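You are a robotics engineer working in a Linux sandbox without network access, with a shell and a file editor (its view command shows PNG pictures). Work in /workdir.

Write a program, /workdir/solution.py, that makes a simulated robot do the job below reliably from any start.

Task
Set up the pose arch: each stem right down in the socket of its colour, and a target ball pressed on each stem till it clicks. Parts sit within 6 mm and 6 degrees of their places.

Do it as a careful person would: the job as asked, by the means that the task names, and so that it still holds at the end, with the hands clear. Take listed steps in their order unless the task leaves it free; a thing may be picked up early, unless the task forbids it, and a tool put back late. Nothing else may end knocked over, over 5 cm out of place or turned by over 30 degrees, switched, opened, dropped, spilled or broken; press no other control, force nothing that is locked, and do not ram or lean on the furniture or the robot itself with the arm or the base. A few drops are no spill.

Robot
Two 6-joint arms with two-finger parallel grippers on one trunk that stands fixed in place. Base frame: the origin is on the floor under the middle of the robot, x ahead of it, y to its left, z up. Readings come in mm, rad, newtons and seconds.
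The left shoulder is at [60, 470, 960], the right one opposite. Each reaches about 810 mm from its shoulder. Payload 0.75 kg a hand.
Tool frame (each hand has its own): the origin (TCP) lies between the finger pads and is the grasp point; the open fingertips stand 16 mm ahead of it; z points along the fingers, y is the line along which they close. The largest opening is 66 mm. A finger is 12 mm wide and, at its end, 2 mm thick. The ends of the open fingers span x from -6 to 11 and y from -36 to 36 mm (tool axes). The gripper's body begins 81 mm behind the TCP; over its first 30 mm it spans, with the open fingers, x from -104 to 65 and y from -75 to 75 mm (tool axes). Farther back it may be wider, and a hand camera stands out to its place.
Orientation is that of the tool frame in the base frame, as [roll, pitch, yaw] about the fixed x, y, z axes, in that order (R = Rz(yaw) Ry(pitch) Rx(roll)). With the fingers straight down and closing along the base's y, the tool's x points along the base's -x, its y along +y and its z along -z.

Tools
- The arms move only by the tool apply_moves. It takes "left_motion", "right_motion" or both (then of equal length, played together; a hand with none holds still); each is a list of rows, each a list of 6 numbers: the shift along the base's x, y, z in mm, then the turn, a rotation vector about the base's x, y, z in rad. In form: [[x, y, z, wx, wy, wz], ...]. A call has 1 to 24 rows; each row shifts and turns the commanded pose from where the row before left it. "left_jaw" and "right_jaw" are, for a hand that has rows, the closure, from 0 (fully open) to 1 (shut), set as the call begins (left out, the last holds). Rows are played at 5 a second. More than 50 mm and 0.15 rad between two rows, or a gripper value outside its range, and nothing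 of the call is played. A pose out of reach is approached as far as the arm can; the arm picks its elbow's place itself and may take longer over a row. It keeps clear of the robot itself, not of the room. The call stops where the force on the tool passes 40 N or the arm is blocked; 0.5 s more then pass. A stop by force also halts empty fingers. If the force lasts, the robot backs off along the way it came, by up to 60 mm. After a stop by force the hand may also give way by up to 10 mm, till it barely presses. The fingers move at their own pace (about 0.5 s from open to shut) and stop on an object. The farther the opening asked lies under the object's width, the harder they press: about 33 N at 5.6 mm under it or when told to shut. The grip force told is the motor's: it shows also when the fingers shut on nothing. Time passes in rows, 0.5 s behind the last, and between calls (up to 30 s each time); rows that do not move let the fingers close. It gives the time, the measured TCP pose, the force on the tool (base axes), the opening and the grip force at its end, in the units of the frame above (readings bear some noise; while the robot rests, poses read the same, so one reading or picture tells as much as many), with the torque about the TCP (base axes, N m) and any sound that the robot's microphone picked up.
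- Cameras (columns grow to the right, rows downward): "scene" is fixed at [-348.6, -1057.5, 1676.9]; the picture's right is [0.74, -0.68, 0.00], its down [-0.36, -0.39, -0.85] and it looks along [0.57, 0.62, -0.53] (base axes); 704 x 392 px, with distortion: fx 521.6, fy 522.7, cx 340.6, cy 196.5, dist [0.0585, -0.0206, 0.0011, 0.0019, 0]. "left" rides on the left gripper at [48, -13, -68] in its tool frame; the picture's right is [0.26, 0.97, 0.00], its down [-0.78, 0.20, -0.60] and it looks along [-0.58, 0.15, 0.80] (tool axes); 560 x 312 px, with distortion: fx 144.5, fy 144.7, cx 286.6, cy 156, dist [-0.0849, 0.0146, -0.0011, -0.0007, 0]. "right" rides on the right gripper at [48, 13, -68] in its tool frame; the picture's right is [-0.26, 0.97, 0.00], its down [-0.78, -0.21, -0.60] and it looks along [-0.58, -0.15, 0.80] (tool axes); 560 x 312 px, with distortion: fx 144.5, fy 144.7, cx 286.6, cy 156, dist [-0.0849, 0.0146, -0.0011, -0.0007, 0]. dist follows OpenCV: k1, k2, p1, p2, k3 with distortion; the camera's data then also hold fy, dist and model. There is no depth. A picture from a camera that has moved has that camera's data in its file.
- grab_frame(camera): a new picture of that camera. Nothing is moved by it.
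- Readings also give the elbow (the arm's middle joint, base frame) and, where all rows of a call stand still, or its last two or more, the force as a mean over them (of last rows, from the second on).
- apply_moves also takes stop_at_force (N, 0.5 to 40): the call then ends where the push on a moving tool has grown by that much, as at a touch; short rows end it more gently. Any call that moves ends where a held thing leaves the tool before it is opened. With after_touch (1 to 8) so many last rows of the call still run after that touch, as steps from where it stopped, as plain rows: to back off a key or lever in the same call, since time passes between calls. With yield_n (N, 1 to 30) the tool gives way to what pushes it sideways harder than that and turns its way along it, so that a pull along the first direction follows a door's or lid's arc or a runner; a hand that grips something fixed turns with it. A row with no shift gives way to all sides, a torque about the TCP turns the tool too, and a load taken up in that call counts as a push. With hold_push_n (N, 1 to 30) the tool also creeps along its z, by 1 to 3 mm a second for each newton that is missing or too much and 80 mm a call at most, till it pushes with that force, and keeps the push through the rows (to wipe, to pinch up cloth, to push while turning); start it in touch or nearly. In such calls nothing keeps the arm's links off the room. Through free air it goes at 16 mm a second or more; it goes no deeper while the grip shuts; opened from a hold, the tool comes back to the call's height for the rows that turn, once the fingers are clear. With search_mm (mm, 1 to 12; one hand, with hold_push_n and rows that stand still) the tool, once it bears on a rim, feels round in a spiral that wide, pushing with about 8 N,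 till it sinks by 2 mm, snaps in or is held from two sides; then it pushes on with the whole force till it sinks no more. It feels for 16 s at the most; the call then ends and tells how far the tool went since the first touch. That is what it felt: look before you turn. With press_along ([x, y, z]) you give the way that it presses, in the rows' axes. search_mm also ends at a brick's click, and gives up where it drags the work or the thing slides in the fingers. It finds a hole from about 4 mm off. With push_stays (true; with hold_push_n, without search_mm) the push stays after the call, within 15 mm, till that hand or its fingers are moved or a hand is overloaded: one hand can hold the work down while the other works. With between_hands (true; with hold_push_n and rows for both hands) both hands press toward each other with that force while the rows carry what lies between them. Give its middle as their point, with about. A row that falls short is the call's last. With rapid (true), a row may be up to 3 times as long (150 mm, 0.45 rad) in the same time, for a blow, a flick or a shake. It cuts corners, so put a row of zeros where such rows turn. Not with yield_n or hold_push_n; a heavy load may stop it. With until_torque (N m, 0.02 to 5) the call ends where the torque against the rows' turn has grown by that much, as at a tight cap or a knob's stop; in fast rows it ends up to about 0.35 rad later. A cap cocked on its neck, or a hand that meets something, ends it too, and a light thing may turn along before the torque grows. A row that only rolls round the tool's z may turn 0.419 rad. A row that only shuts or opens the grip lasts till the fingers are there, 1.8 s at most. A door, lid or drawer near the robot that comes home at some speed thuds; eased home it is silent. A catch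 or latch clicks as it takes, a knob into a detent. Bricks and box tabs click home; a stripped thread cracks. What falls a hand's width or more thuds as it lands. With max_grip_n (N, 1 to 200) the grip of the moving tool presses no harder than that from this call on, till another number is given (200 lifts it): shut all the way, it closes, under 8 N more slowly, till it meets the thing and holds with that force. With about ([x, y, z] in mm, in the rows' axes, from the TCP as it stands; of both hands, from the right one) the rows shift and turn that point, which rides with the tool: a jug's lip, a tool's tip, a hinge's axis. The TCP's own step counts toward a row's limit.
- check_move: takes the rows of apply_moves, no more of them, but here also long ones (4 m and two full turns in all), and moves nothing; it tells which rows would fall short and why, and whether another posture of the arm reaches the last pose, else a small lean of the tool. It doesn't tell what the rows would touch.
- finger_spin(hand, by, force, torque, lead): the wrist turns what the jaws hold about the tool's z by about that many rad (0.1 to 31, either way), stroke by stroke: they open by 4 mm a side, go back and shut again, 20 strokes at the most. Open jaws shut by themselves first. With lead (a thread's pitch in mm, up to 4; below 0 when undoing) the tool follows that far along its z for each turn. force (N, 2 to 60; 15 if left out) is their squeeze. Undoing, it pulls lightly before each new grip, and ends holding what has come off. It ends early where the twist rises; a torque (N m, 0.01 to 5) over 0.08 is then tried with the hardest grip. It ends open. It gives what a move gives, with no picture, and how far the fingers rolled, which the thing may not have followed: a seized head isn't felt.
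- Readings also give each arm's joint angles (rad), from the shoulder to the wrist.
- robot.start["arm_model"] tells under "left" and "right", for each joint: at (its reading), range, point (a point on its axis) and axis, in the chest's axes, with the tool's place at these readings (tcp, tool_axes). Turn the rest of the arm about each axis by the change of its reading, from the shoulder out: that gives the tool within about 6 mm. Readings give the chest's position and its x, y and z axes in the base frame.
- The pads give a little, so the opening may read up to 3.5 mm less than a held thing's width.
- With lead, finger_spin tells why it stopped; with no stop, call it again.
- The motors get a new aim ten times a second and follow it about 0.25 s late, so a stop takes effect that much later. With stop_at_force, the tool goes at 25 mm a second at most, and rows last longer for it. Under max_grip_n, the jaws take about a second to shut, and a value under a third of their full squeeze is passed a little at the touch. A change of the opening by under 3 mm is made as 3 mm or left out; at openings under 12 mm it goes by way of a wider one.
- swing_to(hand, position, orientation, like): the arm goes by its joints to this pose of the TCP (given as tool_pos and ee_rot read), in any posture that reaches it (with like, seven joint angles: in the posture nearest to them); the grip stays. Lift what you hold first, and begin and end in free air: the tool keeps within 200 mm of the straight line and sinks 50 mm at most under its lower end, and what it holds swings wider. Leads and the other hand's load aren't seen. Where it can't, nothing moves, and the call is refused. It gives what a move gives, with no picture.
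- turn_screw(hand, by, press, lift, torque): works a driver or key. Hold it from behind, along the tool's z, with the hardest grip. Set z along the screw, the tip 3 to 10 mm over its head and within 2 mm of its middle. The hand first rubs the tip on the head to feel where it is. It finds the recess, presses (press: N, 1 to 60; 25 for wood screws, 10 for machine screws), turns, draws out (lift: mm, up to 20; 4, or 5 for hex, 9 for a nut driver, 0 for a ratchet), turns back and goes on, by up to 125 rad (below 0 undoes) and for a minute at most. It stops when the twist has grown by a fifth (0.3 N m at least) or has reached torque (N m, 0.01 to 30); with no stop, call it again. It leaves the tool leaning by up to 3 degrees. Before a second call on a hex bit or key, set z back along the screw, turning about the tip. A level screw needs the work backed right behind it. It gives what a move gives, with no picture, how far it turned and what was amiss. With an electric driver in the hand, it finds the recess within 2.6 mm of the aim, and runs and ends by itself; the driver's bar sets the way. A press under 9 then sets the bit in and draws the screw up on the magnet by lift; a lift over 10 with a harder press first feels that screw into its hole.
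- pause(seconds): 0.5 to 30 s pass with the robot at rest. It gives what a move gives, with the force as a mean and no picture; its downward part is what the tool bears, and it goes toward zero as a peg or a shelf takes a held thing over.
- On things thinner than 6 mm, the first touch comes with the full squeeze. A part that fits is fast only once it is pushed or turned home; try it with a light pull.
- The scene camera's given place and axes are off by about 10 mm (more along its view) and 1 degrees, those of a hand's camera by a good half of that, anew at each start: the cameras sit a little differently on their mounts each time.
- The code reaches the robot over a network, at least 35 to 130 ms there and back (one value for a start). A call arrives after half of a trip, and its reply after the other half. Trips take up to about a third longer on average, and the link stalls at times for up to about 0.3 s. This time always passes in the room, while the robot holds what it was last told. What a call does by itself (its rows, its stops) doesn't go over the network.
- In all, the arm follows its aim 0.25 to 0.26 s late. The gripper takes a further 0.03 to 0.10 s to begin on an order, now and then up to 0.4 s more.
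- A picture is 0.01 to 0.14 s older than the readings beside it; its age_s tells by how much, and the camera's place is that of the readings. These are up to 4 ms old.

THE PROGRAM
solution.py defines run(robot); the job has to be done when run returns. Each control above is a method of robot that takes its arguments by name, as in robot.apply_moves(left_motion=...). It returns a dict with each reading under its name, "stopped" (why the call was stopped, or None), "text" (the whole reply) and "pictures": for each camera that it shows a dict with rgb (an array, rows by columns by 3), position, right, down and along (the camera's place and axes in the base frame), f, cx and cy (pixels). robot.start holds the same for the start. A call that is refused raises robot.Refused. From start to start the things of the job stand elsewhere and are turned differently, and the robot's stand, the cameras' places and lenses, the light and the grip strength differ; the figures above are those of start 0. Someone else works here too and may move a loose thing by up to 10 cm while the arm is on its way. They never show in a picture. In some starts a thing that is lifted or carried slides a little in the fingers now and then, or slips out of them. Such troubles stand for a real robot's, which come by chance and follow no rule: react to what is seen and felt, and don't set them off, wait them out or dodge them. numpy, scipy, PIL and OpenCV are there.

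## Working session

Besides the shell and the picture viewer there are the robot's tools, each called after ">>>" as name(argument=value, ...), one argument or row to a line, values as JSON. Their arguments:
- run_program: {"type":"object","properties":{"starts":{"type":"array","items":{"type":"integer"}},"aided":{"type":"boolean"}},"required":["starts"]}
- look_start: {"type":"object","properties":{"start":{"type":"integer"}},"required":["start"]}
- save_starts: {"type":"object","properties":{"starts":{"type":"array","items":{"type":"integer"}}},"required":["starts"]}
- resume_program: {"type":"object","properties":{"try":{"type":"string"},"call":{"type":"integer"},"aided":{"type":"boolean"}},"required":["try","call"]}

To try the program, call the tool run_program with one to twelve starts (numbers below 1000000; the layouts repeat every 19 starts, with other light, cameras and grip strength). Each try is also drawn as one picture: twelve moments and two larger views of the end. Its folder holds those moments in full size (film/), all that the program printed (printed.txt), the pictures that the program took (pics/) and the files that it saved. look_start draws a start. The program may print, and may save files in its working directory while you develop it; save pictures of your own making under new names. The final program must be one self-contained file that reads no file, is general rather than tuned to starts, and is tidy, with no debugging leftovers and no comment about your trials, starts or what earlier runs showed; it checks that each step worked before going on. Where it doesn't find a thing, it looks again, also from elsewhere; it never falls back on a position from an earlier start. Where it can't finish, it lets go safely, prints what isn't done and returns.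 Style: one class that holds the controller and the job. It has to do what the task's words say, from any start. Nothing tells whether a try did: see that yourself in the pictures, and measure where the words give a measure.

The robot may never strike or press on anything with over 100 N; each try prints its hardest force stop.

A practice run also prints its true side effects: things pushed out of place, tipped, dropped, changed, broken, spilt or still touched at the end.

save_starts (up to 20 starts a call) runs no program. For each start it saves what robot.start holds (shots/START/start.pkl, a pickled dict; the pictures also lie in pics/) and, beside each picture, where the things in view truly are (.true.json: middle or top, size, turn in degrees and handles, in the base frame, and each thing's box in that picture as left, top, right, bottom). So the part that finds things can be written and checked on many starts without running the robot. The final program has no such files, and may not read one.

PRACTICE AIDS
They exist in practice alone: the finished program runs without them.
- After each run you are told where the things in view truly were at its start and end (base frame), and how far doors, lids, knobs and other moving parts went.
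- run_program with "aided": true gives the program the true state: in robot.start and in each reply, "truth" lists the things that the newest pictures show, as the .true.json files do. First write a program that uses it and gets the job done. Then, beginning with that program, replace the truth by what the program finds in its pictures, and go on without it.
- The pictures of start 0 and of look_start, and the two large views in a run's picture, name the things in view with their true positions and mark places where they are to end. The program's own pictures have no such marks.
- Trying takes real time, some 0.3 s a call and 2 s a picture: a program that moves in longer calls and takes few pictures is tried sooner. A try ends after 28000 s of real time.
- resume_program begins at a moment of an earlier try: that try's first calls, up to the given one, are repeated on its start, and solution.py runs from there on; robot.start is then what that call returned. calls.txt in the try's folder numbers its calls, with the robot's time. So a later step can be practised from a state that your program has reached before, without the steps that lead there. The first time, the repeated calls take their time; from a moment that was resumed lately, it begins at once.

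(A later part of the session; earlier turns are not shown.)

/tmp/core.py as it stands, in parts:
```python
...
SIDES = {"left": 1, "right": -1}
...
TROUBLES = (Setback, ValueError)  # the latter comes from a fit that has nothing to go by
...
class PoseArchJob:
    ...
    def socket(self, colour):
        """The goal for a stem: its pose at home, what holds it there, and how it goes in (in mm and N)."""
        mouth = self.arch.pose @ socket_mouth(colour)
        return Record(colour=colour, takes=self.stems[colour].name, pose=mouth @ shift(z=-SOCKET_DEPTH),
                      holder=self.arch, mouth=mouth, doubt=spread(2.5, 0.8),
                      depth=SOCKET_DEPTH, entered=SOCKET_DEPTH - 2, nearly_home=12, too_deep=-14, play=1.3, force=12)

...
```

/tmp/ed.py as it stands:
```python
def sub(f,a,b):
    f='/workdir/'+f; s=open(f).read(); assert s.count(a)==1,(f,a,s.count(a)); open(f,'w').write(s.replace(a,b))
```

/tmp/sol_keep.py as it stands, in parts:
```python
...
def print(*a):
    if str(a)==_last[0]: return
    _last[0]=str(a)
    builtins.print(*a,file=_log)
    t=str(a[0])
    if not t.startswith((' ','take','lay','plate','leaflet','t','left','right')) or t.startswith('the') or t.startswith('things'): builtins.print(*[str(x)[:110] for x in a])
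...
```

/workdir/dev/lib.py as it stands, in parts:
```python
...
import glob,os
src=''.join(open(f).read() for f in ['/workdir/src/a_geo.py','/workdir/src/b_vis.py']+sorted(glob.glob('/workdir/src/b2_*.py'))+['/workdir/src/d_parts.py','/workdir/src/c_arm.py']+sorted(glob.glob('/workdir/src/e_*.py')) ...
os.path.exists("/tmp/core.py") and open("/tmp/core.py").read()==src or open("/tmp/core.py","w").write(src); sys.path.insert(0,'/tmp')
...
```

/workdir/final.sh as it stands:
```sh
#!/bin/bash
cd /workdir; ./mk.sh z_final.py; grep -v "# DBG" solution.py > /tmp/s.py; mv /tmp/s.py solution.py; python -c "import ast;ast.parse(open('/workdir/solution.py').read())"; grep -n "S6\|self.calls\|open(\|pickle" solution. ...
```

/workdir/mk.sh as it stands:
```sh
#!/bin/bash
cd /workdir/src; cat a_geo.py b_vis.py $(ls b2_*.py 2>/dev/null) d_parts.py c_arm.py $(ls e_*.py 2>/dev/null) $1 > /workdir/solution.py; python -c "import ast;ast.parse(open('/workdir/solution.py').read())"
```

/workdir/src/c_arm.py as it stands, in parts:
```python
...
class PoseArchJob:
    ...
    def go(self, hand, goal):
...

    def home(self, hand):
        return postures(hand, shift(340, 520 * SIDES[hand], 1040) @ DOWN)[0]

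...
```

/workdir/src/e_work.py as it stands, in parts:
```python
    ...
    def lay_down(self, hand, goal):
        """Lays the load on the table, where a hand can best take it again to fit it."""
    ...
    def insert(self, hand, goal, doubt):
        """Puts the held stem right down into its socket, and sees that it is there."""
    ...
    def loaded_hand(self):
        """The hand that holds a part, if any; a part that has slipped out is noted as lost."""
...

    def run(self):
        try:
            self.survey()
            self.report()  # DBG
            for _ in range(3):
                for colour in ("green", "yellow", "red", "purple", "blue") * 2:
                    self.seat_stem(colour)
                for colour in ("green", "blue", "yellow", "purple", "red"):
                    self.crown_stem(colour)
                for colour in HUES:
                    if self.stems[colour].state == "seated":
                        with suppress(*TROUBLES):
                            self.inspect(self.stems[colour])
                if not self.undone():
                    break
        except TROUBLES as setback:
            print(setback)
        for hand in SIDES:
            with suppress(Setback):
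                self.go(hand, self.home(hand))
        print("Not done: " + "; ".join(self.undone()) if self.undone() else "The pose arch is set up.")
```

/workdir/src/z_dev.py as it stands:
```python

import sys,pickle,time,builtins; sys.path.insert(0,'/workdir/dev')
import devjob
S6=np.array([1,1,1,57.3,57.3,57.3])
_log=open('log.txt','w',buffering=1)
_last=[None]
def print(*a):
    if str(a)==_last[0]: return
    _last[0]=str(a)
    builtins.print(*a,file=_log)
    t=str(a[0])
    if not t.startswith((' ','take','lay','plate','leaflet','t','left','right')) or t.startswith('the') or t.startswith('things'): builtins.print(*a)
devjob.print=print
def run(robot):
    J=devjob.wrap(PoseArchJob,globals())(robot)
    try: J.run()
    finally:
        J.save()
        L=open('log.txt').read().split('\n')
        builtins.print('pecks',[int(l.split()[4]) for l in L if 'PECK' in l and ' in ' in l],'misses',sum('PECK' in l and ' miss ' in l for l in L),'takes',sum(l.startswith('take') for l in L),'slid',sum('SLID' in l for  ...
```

```bash
cd /workdir && cat src/b_vis.py src/b2_ball.py | grep -v "# DBG"
```

```text
# --------------------------------------------------------------------------------- vision

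def colour_cast(pictures):
    """The tint of the brighter half of these pictures, which is the table's."""
    smooth = np.vstack([cv2.GaussianBlur(picture["rgb"].astype(np.float32), (0, 0), 1.0) for picture in pictures])
    grey = smooth.mean(2)
    bright = (grey >= np.median(grey)) & (grey < 245)
    return np.median(smooth[bright] / (grey[bright, None] + 1e-3), axis=0)


def surroundings(layer):
    """The median of a map with values from -2 to 2, over more than twice the area of a near ball."""
    return cv2.medianBlur(np.clip(128 + 64 * layer, 0, 255).astype(np.uint8), 71) / np.float32(64) - 2


def develop(picture, pose, cast):
    """A white-balanced picture with its lens, its camera's pose and a map of each colour."""
    image = picture["rgb"].astype(np.float32) / cast
    hue, saturation, value = cv2.split(cv2.cvtColor(cv2.GaussianBlur(image, (0, 0), 0.7) / 255, cv2.COLOR_RGB2HSV))
    coloured = np.clip((saturation * value / (value + 0.047) - 0.17) / 0.15, 0, 1)
    colours = {name: coloured * np.clip((30 - np.abs((hue - centre + 180) % 360 - 180)) / 10, 0, 1)
               for name, centre in HUES.items()}
    smooth = cv2.GaussianBlur(image, (0, 0), 1.0)
    grey = smooth.mean(2)
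    level = np.percentile(grey, 80)
    colours["dark"] = np.clip(2.5 - 4 * grey / level, 0, 1)
    # The balls are a shade warmer and brighter than the table round them, whose tint differs in a shadow.
    warmth = (smooth[..., 0] - smooth[..., 2]) / np.maximum(grey, 0.85 * level) / 0.05
    warmer = warmth - np.clip(surroundings(warmth), -0.6, 0.4)
    brighter = np.clip(grey / level - np.maximum(surroundings(grey / level), 0.6), 0, 0.5)
    colours["pale"] = np.maximum(np.clip(warmer + brighter, 0, 1), picture["rgb"].max(2) > 247) * (1 - coloured)
    return Record(image=image, grey=image.mean(2) / level, colours=colours, pose=pose, size=np.array(grey.shape[::-1]),
                  focal=np.array([picture["f"], picture["fy"]]), centre=np.array([picture["cx"], picture["cy"]]),
                  lens=np.array(picture["dist"], float))


def project(view, points):
    local = (points - view.pose[:3, 3]) @ view.pose[:3, :3]
    depth = np.maximum(local[..., 2], 1.0)
    x, y = local[..., 0] / depth, local[..., 1] / depth
    k1, k2, p1, p2 = view.lens[:4]
    r2 = x * x + y * y
    gain = 1 + r2 * (k1 + r2 * k2)
    return view.centre + view.focal * np.stack([x * gain + 2 * p1 * x * y + p2 * (r2 + 2 * x * x),
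                                                y * gain + p1 * (r2 + 2 * y * y) + 2 * p2 * x * y], -1)


def rays(view, pixels):
    matrix = np.array([[view.focal[0], 0, view.centre[0]], [0, view.focal[1], view.centre[1]], [0, 0, 1]])
    flat = cv2.undistortPointsIter(np.asarray(pixels, float).reshape(-1, 1, 2), matrix, view.lens,
                                   None, None, (3, 50, 1e-6))[:, 0]
    return unit(np.c_[flat, np.ones(len(flat))]) @ view.pose[:3, :3].T


def in_frame(view, pixels, margin=3):
    return ((pixels > margin) & (pixels < view.size - 1 - margin)).all(-1)


def sample(layer, pixels):
    """The values of a picture or a map at fractional pixels."""
    flat = np.clip(pixels, -9, 9999).reshape(-1, 2).astype(np.float32)
    grid = np.resize(flat, (len(flat) // 1024 + 1, 1024, 2)) if len(flat) else np.zeros((1, 1, 2), np.float32)
    values = cv2.remap(layer, grid, None, cv2.INTER_CUBIC, borderMode=cv2.BORDER_REPLICATE)
    return values.reshape((-1,) + layer.shape[2:])[:len(flat)].reshape(pixels.shape[:-1] + layer.shape[2:])


def hidden(view, points, things):
    """Which points lie behind, or inside, one of these things."""
    covered = np.zeros(len(points), bool)
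    for thing in things:
        back = inv(thing.pose)
        local, eye = carry(back, points), carry(back, view.pose[:3, 3])
        sight = unit(local - eye)
        for body in thing.solids:
            near = norm(np.cross(sight, body.centre - eye), axis=1) < body.radius
            if near.any():
                height = local[near] @ body.planes[:, :3].T + body.planes[:, 3] + 0.3
                rate = (eye - local[near]) @ body.planes[:, :3].T
                crossing = -height / np.where(rate == 0, 1e-9, rate)
                enters = np.where(rate < 0, crossing, 0).max(1)
                covered[near] |= np.maximum(enters, 0) < np.minimum(np.where(rate >= 0, crossing, 1).min(1), 1)
    return covered


def outline(view, thing, blockers, spacing=2.5):
    """Points on the edges of a thing that the camera sees, and the way across each edge in the picture."""
    eye = carry(inv(thing.pose), view.pose[:3, 3])
    rows = []
    for number, body in enumerate(thing.solids):
        if body.look:
            facing = ((eye - body.ends[:, :1]) * body.normals).sum(2) > 0
            rim = facing[:, 0] != facing[:, 1]
            crease = facing.all(1) & (body.normals.prod(1).sum(1) < 0.9) & (body.look != "dark")
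            sight = unit(body.ends - eye)
            length = (rim | crease) * np.radians(angle(sight[:, 0], sight[:, 1])) * view.focal[0] / spacing
            total = np.cumsum(length)
            marks = np.arange(0.5, total[-1])
            edge = np.searchsorted(total, marks)
            along = body.ends[edge, 1] - body.ends[edge, 0]
            point = body.ends[edge, 1] - along * ((total[edge] - marks) / length[edge])[:, None]
            rows.append(np.c_[point, unit(along), body.normals[edge].sum(1), rim[edge], np.full(len(edge), number)])
    rows = np.vstack(rows)
    rows = rows[in_frame(view, project(view, carry(thing.pose, rows[:, :3])))]
    rows = rows[~hidden(view, carry(thing.pose, rows[:, :3]), [thing] + blockers)]
    pixels, ahead, outside = (project(view, carry(thing.pose, rows[:, :3] + 0.1 * way))
                              for way in (0, rows[:, 3:6], rows[:, 6:9]))
    across = unit(ahead - pixels)[:, ::-1] * (1, -1)
    across *= np.where(((outside - pixels) * across).sum(1) < 0, -1, 1)[:, None]
    # Edges that run side by side within the blur can't be told apart.
    i, j = cKDTree(pixels).query_pairs(3.5, output_type="ndarray").T
    apart = np.abs(((pixels[i] - pixels[j]) * across[i]).sum(1))
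    twins = (np.abs((across[i] * across[j]).sum(1)) > 0.97) & (apart > 0.6) & (apart < 2.7)
    keep = ~np.isin(np.arange(len(rows)), np.r_[i[twins], j[twins]])
    part = rows[keep, 10].astype(int)
    return Record(points=rows[keep, :3], pixels=pixels[keep], across=across[keep], rim=rows[keep, 9] > 0, part=part,
                  looks=np.array([body.look or "" for body in thing.solids])[part])


def find_edges(view, marks, reach):
    """For each point of an outline, the nearest fitting edge in the picture and how much it counts."""
    offsets = np.arange(-reach - 2.5, reach + 2.6, 0.5)
    line = marks.pixels[:, None] + offsets[:, None] * marks.across[:, None]
    sideways = (marks.across[:, ::-1] * (1, -1))[:, None]
    profile = np.maximum(sum(sample(view.image, line + k * sideways) for k in (-1, 0, 1)) / 3, 0)
    slope = 2 * gaussian_filter1d(profile, 1.2, axis=1, order=1)
    strength = norm(slope, axis=2)
    peak = (strength >= np.roll(strength, 1, 1)) & (strength > np.roll(strength, -1, 1)) & (np.abs(offsets) <= reach)
    merit = peak * (strength > 3) * np.minimum(strength, 25) ** 0.7 * np.exp(-2 * (offsets / reach) ** 2)
    merit[marks.looks == "dark"] *= slope[marks.looks == "dark"].sum(2) > 12
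    for colour in set(marks.looks) & set(HUES):
        these = marks.looks == colour
        painted = sample(view.colours[colour], line[these]) > 0.5
        merit[these] *= np.roll(painted, 4, 1) & (np.roll(painted, -5, 1) != marks.rim[these, None])
    row, column = np.arange(len(line)), np.clip(merit.argmax(1), 2, len(offsets) - 3)
    worth = (merit.max(1, initial=0) > 0) * np.minimum(strength[row, column] / 12, 1)
    # Blur mixes light, not grey values, so the exact place is taken from the picture without its gamma.
    strength = norm(gaussian_filter1d(profile ** 1.6, 1.2, axis=1, order=1), axis=2)
    column += np.argmax([strength[row, column + k] for k in (-1, 0, 1)], 0) - 1
    before, at, after = (strength[row, column + k] for k in (-1, 0, 1))
    fine = np.clip(0.25 * (before - after) / np.minimum(before - 2 * at + after, -1e-6), -0.5, 0.5)
    return marks.pixels + (offsets[column] + fine)[:, None] * marks.across, worth


def placed(thing, pose):
    return Record(solids=thing.solids, pose=pose)


def search(sights, thing, pivot, doubt):
    """The pose, within about doubt (in the pivot's frame), that best lays a thing on its colours.

    Each of the sights is a picture and the things that may be in the way in it.
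    """
    outlines = [(view, outline(view, thing, blockers)) for view, blockers in sights]
    rims = [(view, colour, marks.points[these], marks.across[these]) for view, marks in outlines
            for colour in sorted(set(marks.looks) & set(view.colours))
            for these in [(marks.looks == colour) & marks.rim]]
    mean, width, random = np.zeros(6), doubt, np.random.default_rng(0)
    for blur in (3, 3, 2.5, 2, 1.5, 1.5, 1, 1, 1) if rims else ():
        steps = mean + width * random.normal(size=(250, 6))
        poses = pivot @ from_step(steps) @ inv(pivot) @ thing.pose
        merit = -((steps / doubt) ** 2).sum(1)
        for view, colour, points, across in rims:
            layer = cv2.GaussianBlur(view.colours[colour], (0, 0), blur)
            pixels, across = project(view, carry(poses, points)), (blur + 1) * across
            merit += (sample(layer, pixels - across) - sample(layer, pixels + across)).sum(1) * blur
        best = steps[np.argsort(-merit)[:20]]
        mean, width = best[:10].mean(0), (width + best.std(0)) / 2
    return pivot @ from_step(mean) @ inv(pivot) @ thing.pose


def fit(sights, thing, pivot, doubt, reaches=(5, 4, 3, 2)):
    """Fits a thing's edges to the sights, keeping within about doubt of its pose.

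    Gives the pose, the information on it (in the pivot's frame), for each of the thing's solids the number of
    edge points in sight and the number that met an edge, and the support that strong edges give to the pose.
    """
    start, total = inv(pivot) @ thing.pose, np.zeros(6)
    for reach in reaches:
        moved = placed(thing, pivot @ from_step(total) @ start)
        found = [(view, marks, *find_edges(view, marks, reach))
                 for view, marks in ((view, outline(view, moved, blockers)) for view, blockers in sights)]
        for _ in range(3):
            errors, slopes = [], []
            for view, marks, edges, _ in found:
                local = carry(from_step(total) @ start, marks.points)
                error = [((project(view, carry(pivot, local + way)) - edges) * marks.across).sum(1)
                         for way in np.vstack([np.zeros(3), 0.01 * np.eye(3)])]
                slope = (np.array(error[1:]) - error[0]).T / 0.01
                errors.append(error[0])
                slopes.append(np.c_[slope, np.cross(local - total[:3], slope)])
            error, slope, worth = np.concatenate(errors), np.vstack(slopes), np.concatenate([f[3] for f in found])
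            weights = worth / (1 + (error / (0.35 * reach)) ** 2) ** 2 / 0.5 ** 2
            information = slope.T @ (slope * weights[:, None])
            gradient = slope.T @ (weights * error) + total / doubt ** 2
            total -= np.linalg.solve(information + np.diag(doubt ** -2.0), gradient)
    part = np.concatenate([f[1].part for f in found])
    telling = np.concatenate([f[1].rim | (f[1].looks == "plain") for f in found])
    hits = telling & (worth > 0) & (np.abs(error) < 0.8)
    seen, met = (np.bincount(part, these, len(thing.solids)) for these in (telling, hits))
    return Record(pose=pivot @ from_step(total) @ start, information=information, seen=seen, met=met, count=met.sum(),
                  share=met.sum() / max(seen.sum(), 1), points=np.vstack([f[1].points for f in found])[hits],
                  support=(worth * np.exp(-error ** 2) - 0.3).sum() / len(sights))


def match(sights, thing, pivot, doubt):
    """Searches for a thing by its colours, then fits its edges."""
    return fit(sights, placed(thing, search(sights, thing, pivot, doubt)), pivot, doubt)


def fixture_candidates(view, thing, count=4):
    """The likeliest poses on the table of a thing with several colours, facing the robot."""
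    places = lattice(range(220, 720, 7), range(-450, 550, 7), 0)[:, :, 0]
    layers = {colour: cv2.GaussianBlur(cv2.dilate(view.colours[colour], np.ones((3, 3))), (0, 0), 2) for colour in HUES}
    yaws, merit = np.arange(-40, 41, 8), []
    for yaw in yaws:
        pose = shift(z=TABLE) @ turn("z", yaw)
        merit.append(0)
        for body in thing.solids:
            if body.look in HUES:
                pixels = project(view, places + carry(pose, body.centre + (0, 0, 10)))
                merit[-1] += sample(layers[body.look], pixels) * in_frame(view, pixels)
    merit = np.array(merit)
    peaks = np.argwhere((merit == maximum_filter(merit, (len(yaws), 7, 7))) & (merit > 1.2))
    peaks = sorted(peaks, key=lambda peak: -merit[tuple(peak)])[:count]
    return [shift(*places[row, column, :2], TABLE) @ turn("z", yaws[k]) for k, row, column in peaks]


def best_placement(views, poses, corners, layer):
    """Of these poses, the one that best lays a flat shape on the high values of a map, and how well."""
    following = np.roll(corners, 1, 0)
    border = np.linspace(corners, following, 12)[1:-1]
    inward, merit = unit(corners.mean(0) - (corners + following) / 2), 0
    for view, margin in product(views, (4, 10)):
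        points = np.array([border + margin * inward, border - margin * inward]).reshape(-1, 3)
        pixels = project(view, carry(poses, points))
        free = (in_frame(view, pixels) & (sample(view.unmasked, pixels) > 0.5)).reshape(len(poses), 2, -1).all(1)
        inner, outer = sample(layer(view), pixels).reshape(len(poses), 2, -1).swapaxes(0, 1)
        merit += ((inner - outer) * free).mean(1) / 2
    return poses[np.argmax(merit)], merit.max()


def painted(view, colour, points, blockers):
    """For each point, whether the camera has it in sight, and whether it then shows this colour."""
    pixels = project(view, points)
    in_sight = in_frame(view, pixels) & (sample(view.unmasked, pixels) > 0.5)
    in_sight[in_sight] = ~hidden(view, points[in_sight], blockers)
    return in_sight, in_sight & (sample(view.colours[colour], pixels) > 0.5)


def resting_poses(view, pixels, length, table, count=6000):
    """Random poses of a stem that lies, stands or leans, each across one of these pixels."""
    random = np.random.default_rng(0)
    kind, along = random.integers(4, size=count), random.uniform(0, length, count)
    tilt = np.choose(kind, [90, 0, random.uniform(70, 90, count), random.uniform(0, 90, count)])
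    foot = np.choose(kind, [STEM_WIDTH / 2, *random.uniform((0, 6, 0), (10, 16, 70), (count, 3)).T])
    poses = turn("z", random.uniform(0, 360, count)) @ turn("y", tilt)
    eye, sight = view.pose[:3, 3], rays(view, random.choice(pixels, count))
    reach = (table + foot + along * poses[:, 2, 2] - eye[2]) / sight[:, 2]
    poses[:, :3, 3] = eye + reach[:, None] * sight - along[:, None] * poses[:, :3, 2]
    return poses[(reach > 0) & (reach < 500)]


def limb(view, centres, radii, count=24):
    """Rings of points round the lines of sight to these centres, indexed by centre, radius and direction."""
    sight = unit(centres - view.pose[:3, 3])
    sideways = unit(np.cross(sight, view.pose[:3, 1]))
    around = np.arange(count)[:, None] * 2 * np.pi / count
    ways = np.cos(around) * sideways[:, None] + np.sin(around) * np.cross(sight, sideways)[:, None]
    return centres[:, None, None] + np.array(radii)[:, None, None] * ways[:, None]


def roundness(view, centres):
    """How much each centre looks like that of a ball: 1 for a pale disc of its size on a plain ground."""
    pixels = project(view, limb(view, centres, BALL_RADIUS * np.array([0.35, 0.75, 1.3])))
    pale = sample(view.colours["pale"], pixels)
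    return ((pale[:, :2].min(1) - pale[:, 2]) * in_frame(view, pixels[:, 2], 0)).mean(1)


def ball_candidates(view, table, blockers):
    """The places on the table where a picture shows something like a ball, each with its roundness."""
    places = lattice(range(200, 800, 3), range(-700, 600, 3), table + 17)[:, :, 0]
    pixels = project(view, places)
    likely = (in_frame(view, pixels) & (norm(places - view.pose[:3, 3], axis=2) < 420)
              & (sample(view.colours["pale"], pixels) > 0.6))
    merit = np.zeros(likely.shape)
    merit[likely] = roundness(view, places[likely])
    peaks = (merit == maximum_filter(merit, 11)) & (merit > 0.3)
    clear = ~hidden(view, places[peaks], blockers)
    return list(zip(places[peaks][clear], merit[peaks][clear]))


def locate_sphere(views, centre, doubt):
    """The centre, within about doubt (mm along the base's axes), that best lays a ball on the pale discs."""
    mean, width, random = centre, np.array(doubt, float), np.random.default_rng(0)
    for _ in range(9):
        centres = mean + width * random.normal(size=(150, 3))
        merit = -0.01 * (((centres - centre) / doubt) ** 2).sum(1)
        for view in views:
            pixel = norm(centre - view.pose[:3, 3]) / view.focal[0]
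            pixels = project(view, limb(view, centres, BALL_RADIUS + 1.3 * np.array([-pixel, pixel]), 48))
            pale = sample(view.colours["pale"], pixels)
            merit += ((pale[:, 0] - pale[:, 1]) * in_frame(view, pixels[:, 1], 0)).mean(1)
        best = centres[np.argsort(-merit)[:15]]
        mean, width = best[:8].mean(0), 0.3 * width + best.std(0)
    return mean


def collar_evidence(view, centre, ways):
    """How much a picture shows a collar that points each of these ways from a ball's centre.

    The shiny collar is striped along its axis, and the stripes end where it does.
    """
    eye = view.pose[:3, 3] - centre
    facing = unit(eye - (ways @ eye)[:, None] * ways)
    across, along = np.linspace(-10, 10, 21), np.arange(13, COLLAR_END + 4.1)
    section = (across[:, None] * np.cross(ways, facing)[:, None]
               + np.sqrt(np.maximum(COLLAR_RADIUS ** 2 - across ** 2, 0))[:, None] * facing[:, None])
    points = section[:, :, None] + along[:, None] * ways[:, None, None]
    pixels = project(view, centre + points)
    off_limb = norm(np.cross(unit(points - eye), eye), axis=-1) - BALL_RADIUS
    in_front = (off_limb < -1.5) & (points @ eye > 0)
    free = ((off_limb > 1.5) | in_front) & in_frame(view, pixels) & (sample(view.unmasked, pixels) > 0.5)
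    grey = np.sqrt(np.maximum(sample(cv2.GaussianBlur(view.grey, (0, 0), 0.6), pixels), 0.01))
    stripes = np.diff(grey, axis=1) * free[:, 1:] * free[:, :-1]
    side, beyond = (np.abs(stripes[..., part].sum(2)).sum(1) for part in (along < COLLAR_END, along > COLLAR_END + 1))
    steps = np.abs(grey[..., 2:] - grey[..., :-2]) * free[..., 2:] * free[..., :-2]
    end = steps[:, np.abs(across) < COLLAR_RADIUS][..., along[1:-1] == COLLAR_END].sum((1, 2))
    cost = (free * (4 + 20 * in_front * sample(view.colours["pale"], pixels))).mean((1, 2))
    return (side - beyond) * norm(np.cross(ways, unit(eye)), axis=1) + 2 * end - cost


def mask_out(view, things):
    """A map that is 1 where none of these things, which are close to the camera, is in the picture."""
    mask = np.ones(view.grey.shape, np.float32)
    for thing in things:
        for body in thing.solids:
            pixels = project(view, carry(thing.pose, body.corners))
            cv2.fillConvexPoly(mask, cv2.convexHull(np.clip(pixels, -2000, 2000).round().astype(np.int32)), 0)
    return cv2.erode(mask, np.ones((5, 5)))


def likeliest(ways, evidence):
    """The mean of the ways round the best one."""
    near = angle(ways, ways[np.argmax(evidence)]) < 20
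    return unit((near * np.exp(evidence - evidence.max())) @ ways)


def held_stem(sights, stem, grip):
    """The grip that pictures (with poses in the tool's frame) show for a stem that may have slid and turned."""
    pivot, held = pointing((PAD_X, 0, 9), grip[:3, 2] * (1, 0, 1)), placed(stem, grip)
    stayed, near, far = (method(sights, held, pivot, spread((0.2, 0.2, mm), (0.4, degrees, 0.5)))
                         for method, mm, degrees in ((fit, 2, 2), (match, 5, 4), (match, 8, 15)))

    def merit(found):  # Its long edges look much the same after a slide; the ends tell.
        ends = (found.points[:, 2] < 0.1) | (found.points[:, 2] > STEM_LENGTH[stem.colour] - PIN_LENGTH - 0.1)
        change = norm((found.pose - stayed.pose)[:3, 3])
        return (found.count + 3 * ends.sum()) / len(sights) - 3 * change - 4 * (found is not stayed)

    return max(stayed, near, far, key=merit)


def held_ball(sights, ball, grip, down):
    """The same for a ball. Its distance can't be seen well; a slide takes it and its collar down or outward."""
    def best(start, slides, turns, skews, doubt):
        fits = []
        for slide, degrees, skew in product(slides, turns, skews):
            centre = start[:3, 3] + slide
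            pivot = pointing(centre, (centre - eye) * (1, 0, 1))
            pose = pivot @ turn("y", degrees) @ turn("z", skew) @ inv(pivot) @ shift(*slide) @ start
            found = fit(sights, placed(ball, pose), pivot, doubt, (4, 3, 2))
            found.change = norm(carry(found.pose - start, (0, 0, -COLLAR_END)))
            found.support -= 0.3 * abs(skew) + 0.5 * found.change
            fits.append(found)
        return max(fits, key=lambda found: found.support)

    eye = sights[0][0].pose[:3, 3]
    away, down = unit((grip[:3, 3] - eye) * (1, 0, 1)), unit(down * (1, 0, 1))
    tight, loose = spread((2, 0.2, 0.15), (0.8, 0.6, 0.8)), spread((2, 0.3, 2), (1.5, 5, 1.5))
    stayed = best(grip, np.outer((0, -1.5, 1.5), np.cross((0, 1, 0), away)), [0], (0, -6, 6), tight)
    crept = best(stayed.pose, np.outer((0, 3), away), (0, 10, -10, -20), [0], loose)
    for way in (UP, unit(UP + down), down) if angle(UP, down) > 20 else [down]:
        drooping = np.sign(np.cross(way, grip[:3, 2])[1]) * np.array([0, 12, 25, 40])
        slid = best(grip, np.outer((7, 10), way), drooping, [0], tight)
        if slid.support + 3 > crept.support:
            return slid
    if crept.change > 9:
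        return crept
    if len(sights) > 1:
        stayed.pose = stayed.pose @ from_step(to_step(inv(stayed.pose) @ crept.pose) / 2)
    return stayed
```

```bash
cd /workdir && python - <<'EOF'
import ast,re,collections
s=open('solution.py').read(); t=ast.parse(s)
words=collections.Counter(re.findall(r'[A-Za-z_]\w*',re.sub(r'""".*?"""|#[^\n]*','',s,flags=re.S)))
for n in ast.walk(t):
    if isinstance(n,ast.FunctionDef):
        if words[n.name]<2: print('unused function',n.name)
        st={x.id for x in ast.walk(n) if isinstance(x,ast.Name) and isinstance(x.ctx,ast.Store)}|{a.arg for a in n.args.args}
        ld={x.id for x in ast.walk(n) if isinstance(x,ast.Name) and isinstance(x.ctx,ast.Load)}
        if st-ld-{'_'}: print('unused local',n.name,st-ld-{'_'})
print([w for w,c in words.items() if c==1 and w.isupper()])
kw={k.arg for n in ast.walk(t) if isinstance(n,ast.Call) and getattr(n.func,'id','')=='Record' for k in n.keywords}
at={n.attr for n in ast.walk(t) if isinstance(n,ast.Attribute) and isinstance(n.ctx,ast.Load)}
print('unused fields',kw-at-{None}, {n.attr for n in ast.walk(t) if isinstance(n,ast.Attribute) and isinstance(n.ctx,ast.Store)}-at)
print([n.name for n in ast.walk(t) if isinstance(n,ast.ClassDef)])
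EOF
grep -n "print(" solution.py; grep -n -i "truth\|aided\|trial\|start [0-9]\|debug\|DBG" solution.py; tail -8 solution.py
```

```text
unused function __init__
unused local home {'self'}
['COLOR_RGB2HSV', 'INTER_CUBIC', 'BORDER_REPLICATE']
unused fields set() set()
['PoseArchJob']
1609:                print(setback)
1708:            print("no hand can take the", part.name, "as it seems to lie")
1745:                print(setback)
1790:            print(setback)
1794:        print("Not done: " + "; ".join(self.undone()) if self.undone() else "The pose arch is set up.")
        for hand in SIDES:
            with suppress(Setback):
                self.go(hand, self.home(hand))
        print("Not done: " + "; ".join(self.undone()) if self.undone() else "The pose arch is set up.")


def run(robot):
    PoseArchJob(robot).run()
```

```bash
cd /workdir && cat > /tmp/e73.py <<'EOF'
import sys; sys.path.insert(0,'/tmp')
from ed import sub
sub('src/c_arm.py','''    def home(self, hand):
''','''    @staticmethod
    def home(hand):
''')
sub('src/e_work.py','''    def run(self):
''','''    def withdraw(self):
        """Lays down whatever is still held, and takes both hands away from the work."""
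        for _ in range(3):
            with suppress(*TROUBLES):
                if (hand := self.loaded_hand()) is not None:
                    self.lay_down(hand, self.socket("green"))
        for hand in SIDES:
            with suppress(Setback):
                self.go(hand, self.home(hand))

    def run(self):
''')
sub('src/e_work.py','''        for hand in SIDES:
            with suppress(Setback):
                self.go(hand, self.home(hand))
        print("Not done''','''        self.withdraw()
        print("Not done''')
EOF
python /tmp/e73.py && ./mk.sh z_dev.py && cat dev/devjob.py | head -60
```

```text
import pickle,time,numpy as np
np.set_printoptions(precision=2,suppress=True,linewidth=200)
class Proxy:
    def __init__(s,r,j): s.r=r; s.j=j; s.start=r.start; s.Refused=r.Refused
    def __getattr__(s,n):
        f=getattr(s.r,n)
        def g(**k):
            s.j.calls+=1; o=f(**k); s.j.truth=o.get('truth') or s.j.truth
            extra=[l for l in o['text'].split('\n') if not l.startswith(('time','left','right','chest','taken','stops so far'))]
            if extra: print('   #%d text:'%s.j.calls,' | '.join(extra)[:250])
            return o
        return g
def wrap(C,G):
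    class D(C):
        def __init__(s,robot,resume=False):
            s.calls=0; s.truth=robot.start.get('truth'); s.views=[]; s.moves=[]; s.t0=time.time()
            if resume: s.robot=Proxy(robot,s); s.reading=robot.start
            else: super().__init__(Proxy(robot,s))
        def look(s,hand):
            v=super().look(hand); a=s.arms[hand]
            s.views.append(dict(call=s.calls,cast=a.cast,picture=v.picture,pose=v.pose,hand=hand,joints=v.joints,width=v.width,truth=s.truth,mount=s.mount(hand),offsets=a.offsets.copy(),grip=a.grip,load=a.load and a.load.name,arch=s.arch.pose,rack=s.rack.pose,table=s.table,
                things=[(t.name,t.state,t.pose) for t in [*s.stems.values(),*s.balls]],bias={h:x.bias.copy() for h,x in s.arms.items()},arms={h:dict(vars(x),load=None,bias=x.bias.copy()) for h,x in s.arms.items()},plate=s.plate.pose,leaflet=s.leaflet.pose,crowned={c for c,x in s.stems.items() if x.crowned},by=[f.function for f in __import__('inspect').stack()[1:4]]))
            return v
        def play(s,hand,aims,**o):
            q0=s.joints(hand)
            try: super().play(hand,aims,**o)
            finally:
                q=s.joints(hand); s.moves.append((s.calls,hand,q0,q,G['nearest_posture'](hand,s.arms[hand].aim,q),np.r_[s.reading[hand+'_contact_force'],s.reading[hand+'_wrist_torque']],s.width(hand),__import__('inspect').stack()[2].function))
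        def report(s):
            print('t',s.reading['time'],'real',round(time.time()-s.t0),'calls',s.calls,'table',round(s.table,1),'arch',G['to_step'](s.arch.pose)*[1,1,1,57,57,57],'rack-arch',G['to_step'](np.linalg.inv(s.arch.pose)@s.rack.pose)*[1,1,1,57,57,57])
            for h,a in s.arms.items():
                E=np.array([x.weights@G['to_step'](np.linalg.inv(s.links(h,x.joints).tool@s.mount(h))@x.fixture.pose@np.linalg.inv(x.seen)) for x in s.sightings if x.hand==h])
                print(h,'off',np.degrees(a.offsets),'mount',s.mount(h)[:3,3],a.mount_step*[1,1,1,57,57,57],'n',len(E),'chi',np.sqrt((E**2).mean(1)).round(1)[-12:],'bias',1000*a.bias.ravel().round(4))
        def dump(s,name,**extra):
            print('DUMP',name,'at call',s.calls)
            pickle.dump(({k:v for k,v in vars(s).items() if k not in ('robot','views','moves','t0')},extra),open(name+'.pkl','wb'))
        def load(s,path):
            d,extra=pickle.load(open(path,'rb')); r=s.reading; vars(s).update(d); s.reading=r; return extra
        def save(s): pickle.dump((s.views,s.moves),open('log.pkl','wb'))
    return D

def resume(C,G,robot,run,call):
    import glob
    V,M=pickle.load(open(f'/workdir/runs/{run}/log.pkl','rb')); d=[v for v in V if v['call']==call][0]
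    class R: pass
    r=R(); r.start=pickle.load(open(sorted(glob.glob('/workdir/shots/*/start.pkl'))[0],'rb')); r.Refused=robot.Refused
    J=wrap(C,G)(r); J.robot.r=robot; J.calls=call
    J.table=d['table']; J.arch.pose=d['arch']; J.rack.pose=d['rack']; shift=G['shift']
    J.plate.pose=d.get('plate',d['arch']@shift(-140,-280)); J.leaflet.pose=d.get('leaflet',d['arch']@shift(160,-50))
    for c in d.get('crowned',()): J.stems[c]=G['new_stem'](c,True)
    for h,a in J.arms.items():
        e=[v for v in V if v['call']<=call and v['hand']==h][-1]
        a.offsets,a.mount,a.cast,a.grip,a.synced=e['offsets'],e['mount'],e['cast'],e['grip'],True
        a.aim=G['links'](h,[m for m in M if m[0]<=call and m[1]==h][-1][4]).tool
        if 'arms' in d: vars(a).update(d['arms'][h])
    for n,s,p in d['things']:
        if n=='ball': b=G['new_ball'](np.zeros(3)); J.balls.append(b)
        else: b=J.stems[n.split()[0]]
        b.pose,b.state=p,s
        if s=='held': J.arms[d['hand']].load=b
```

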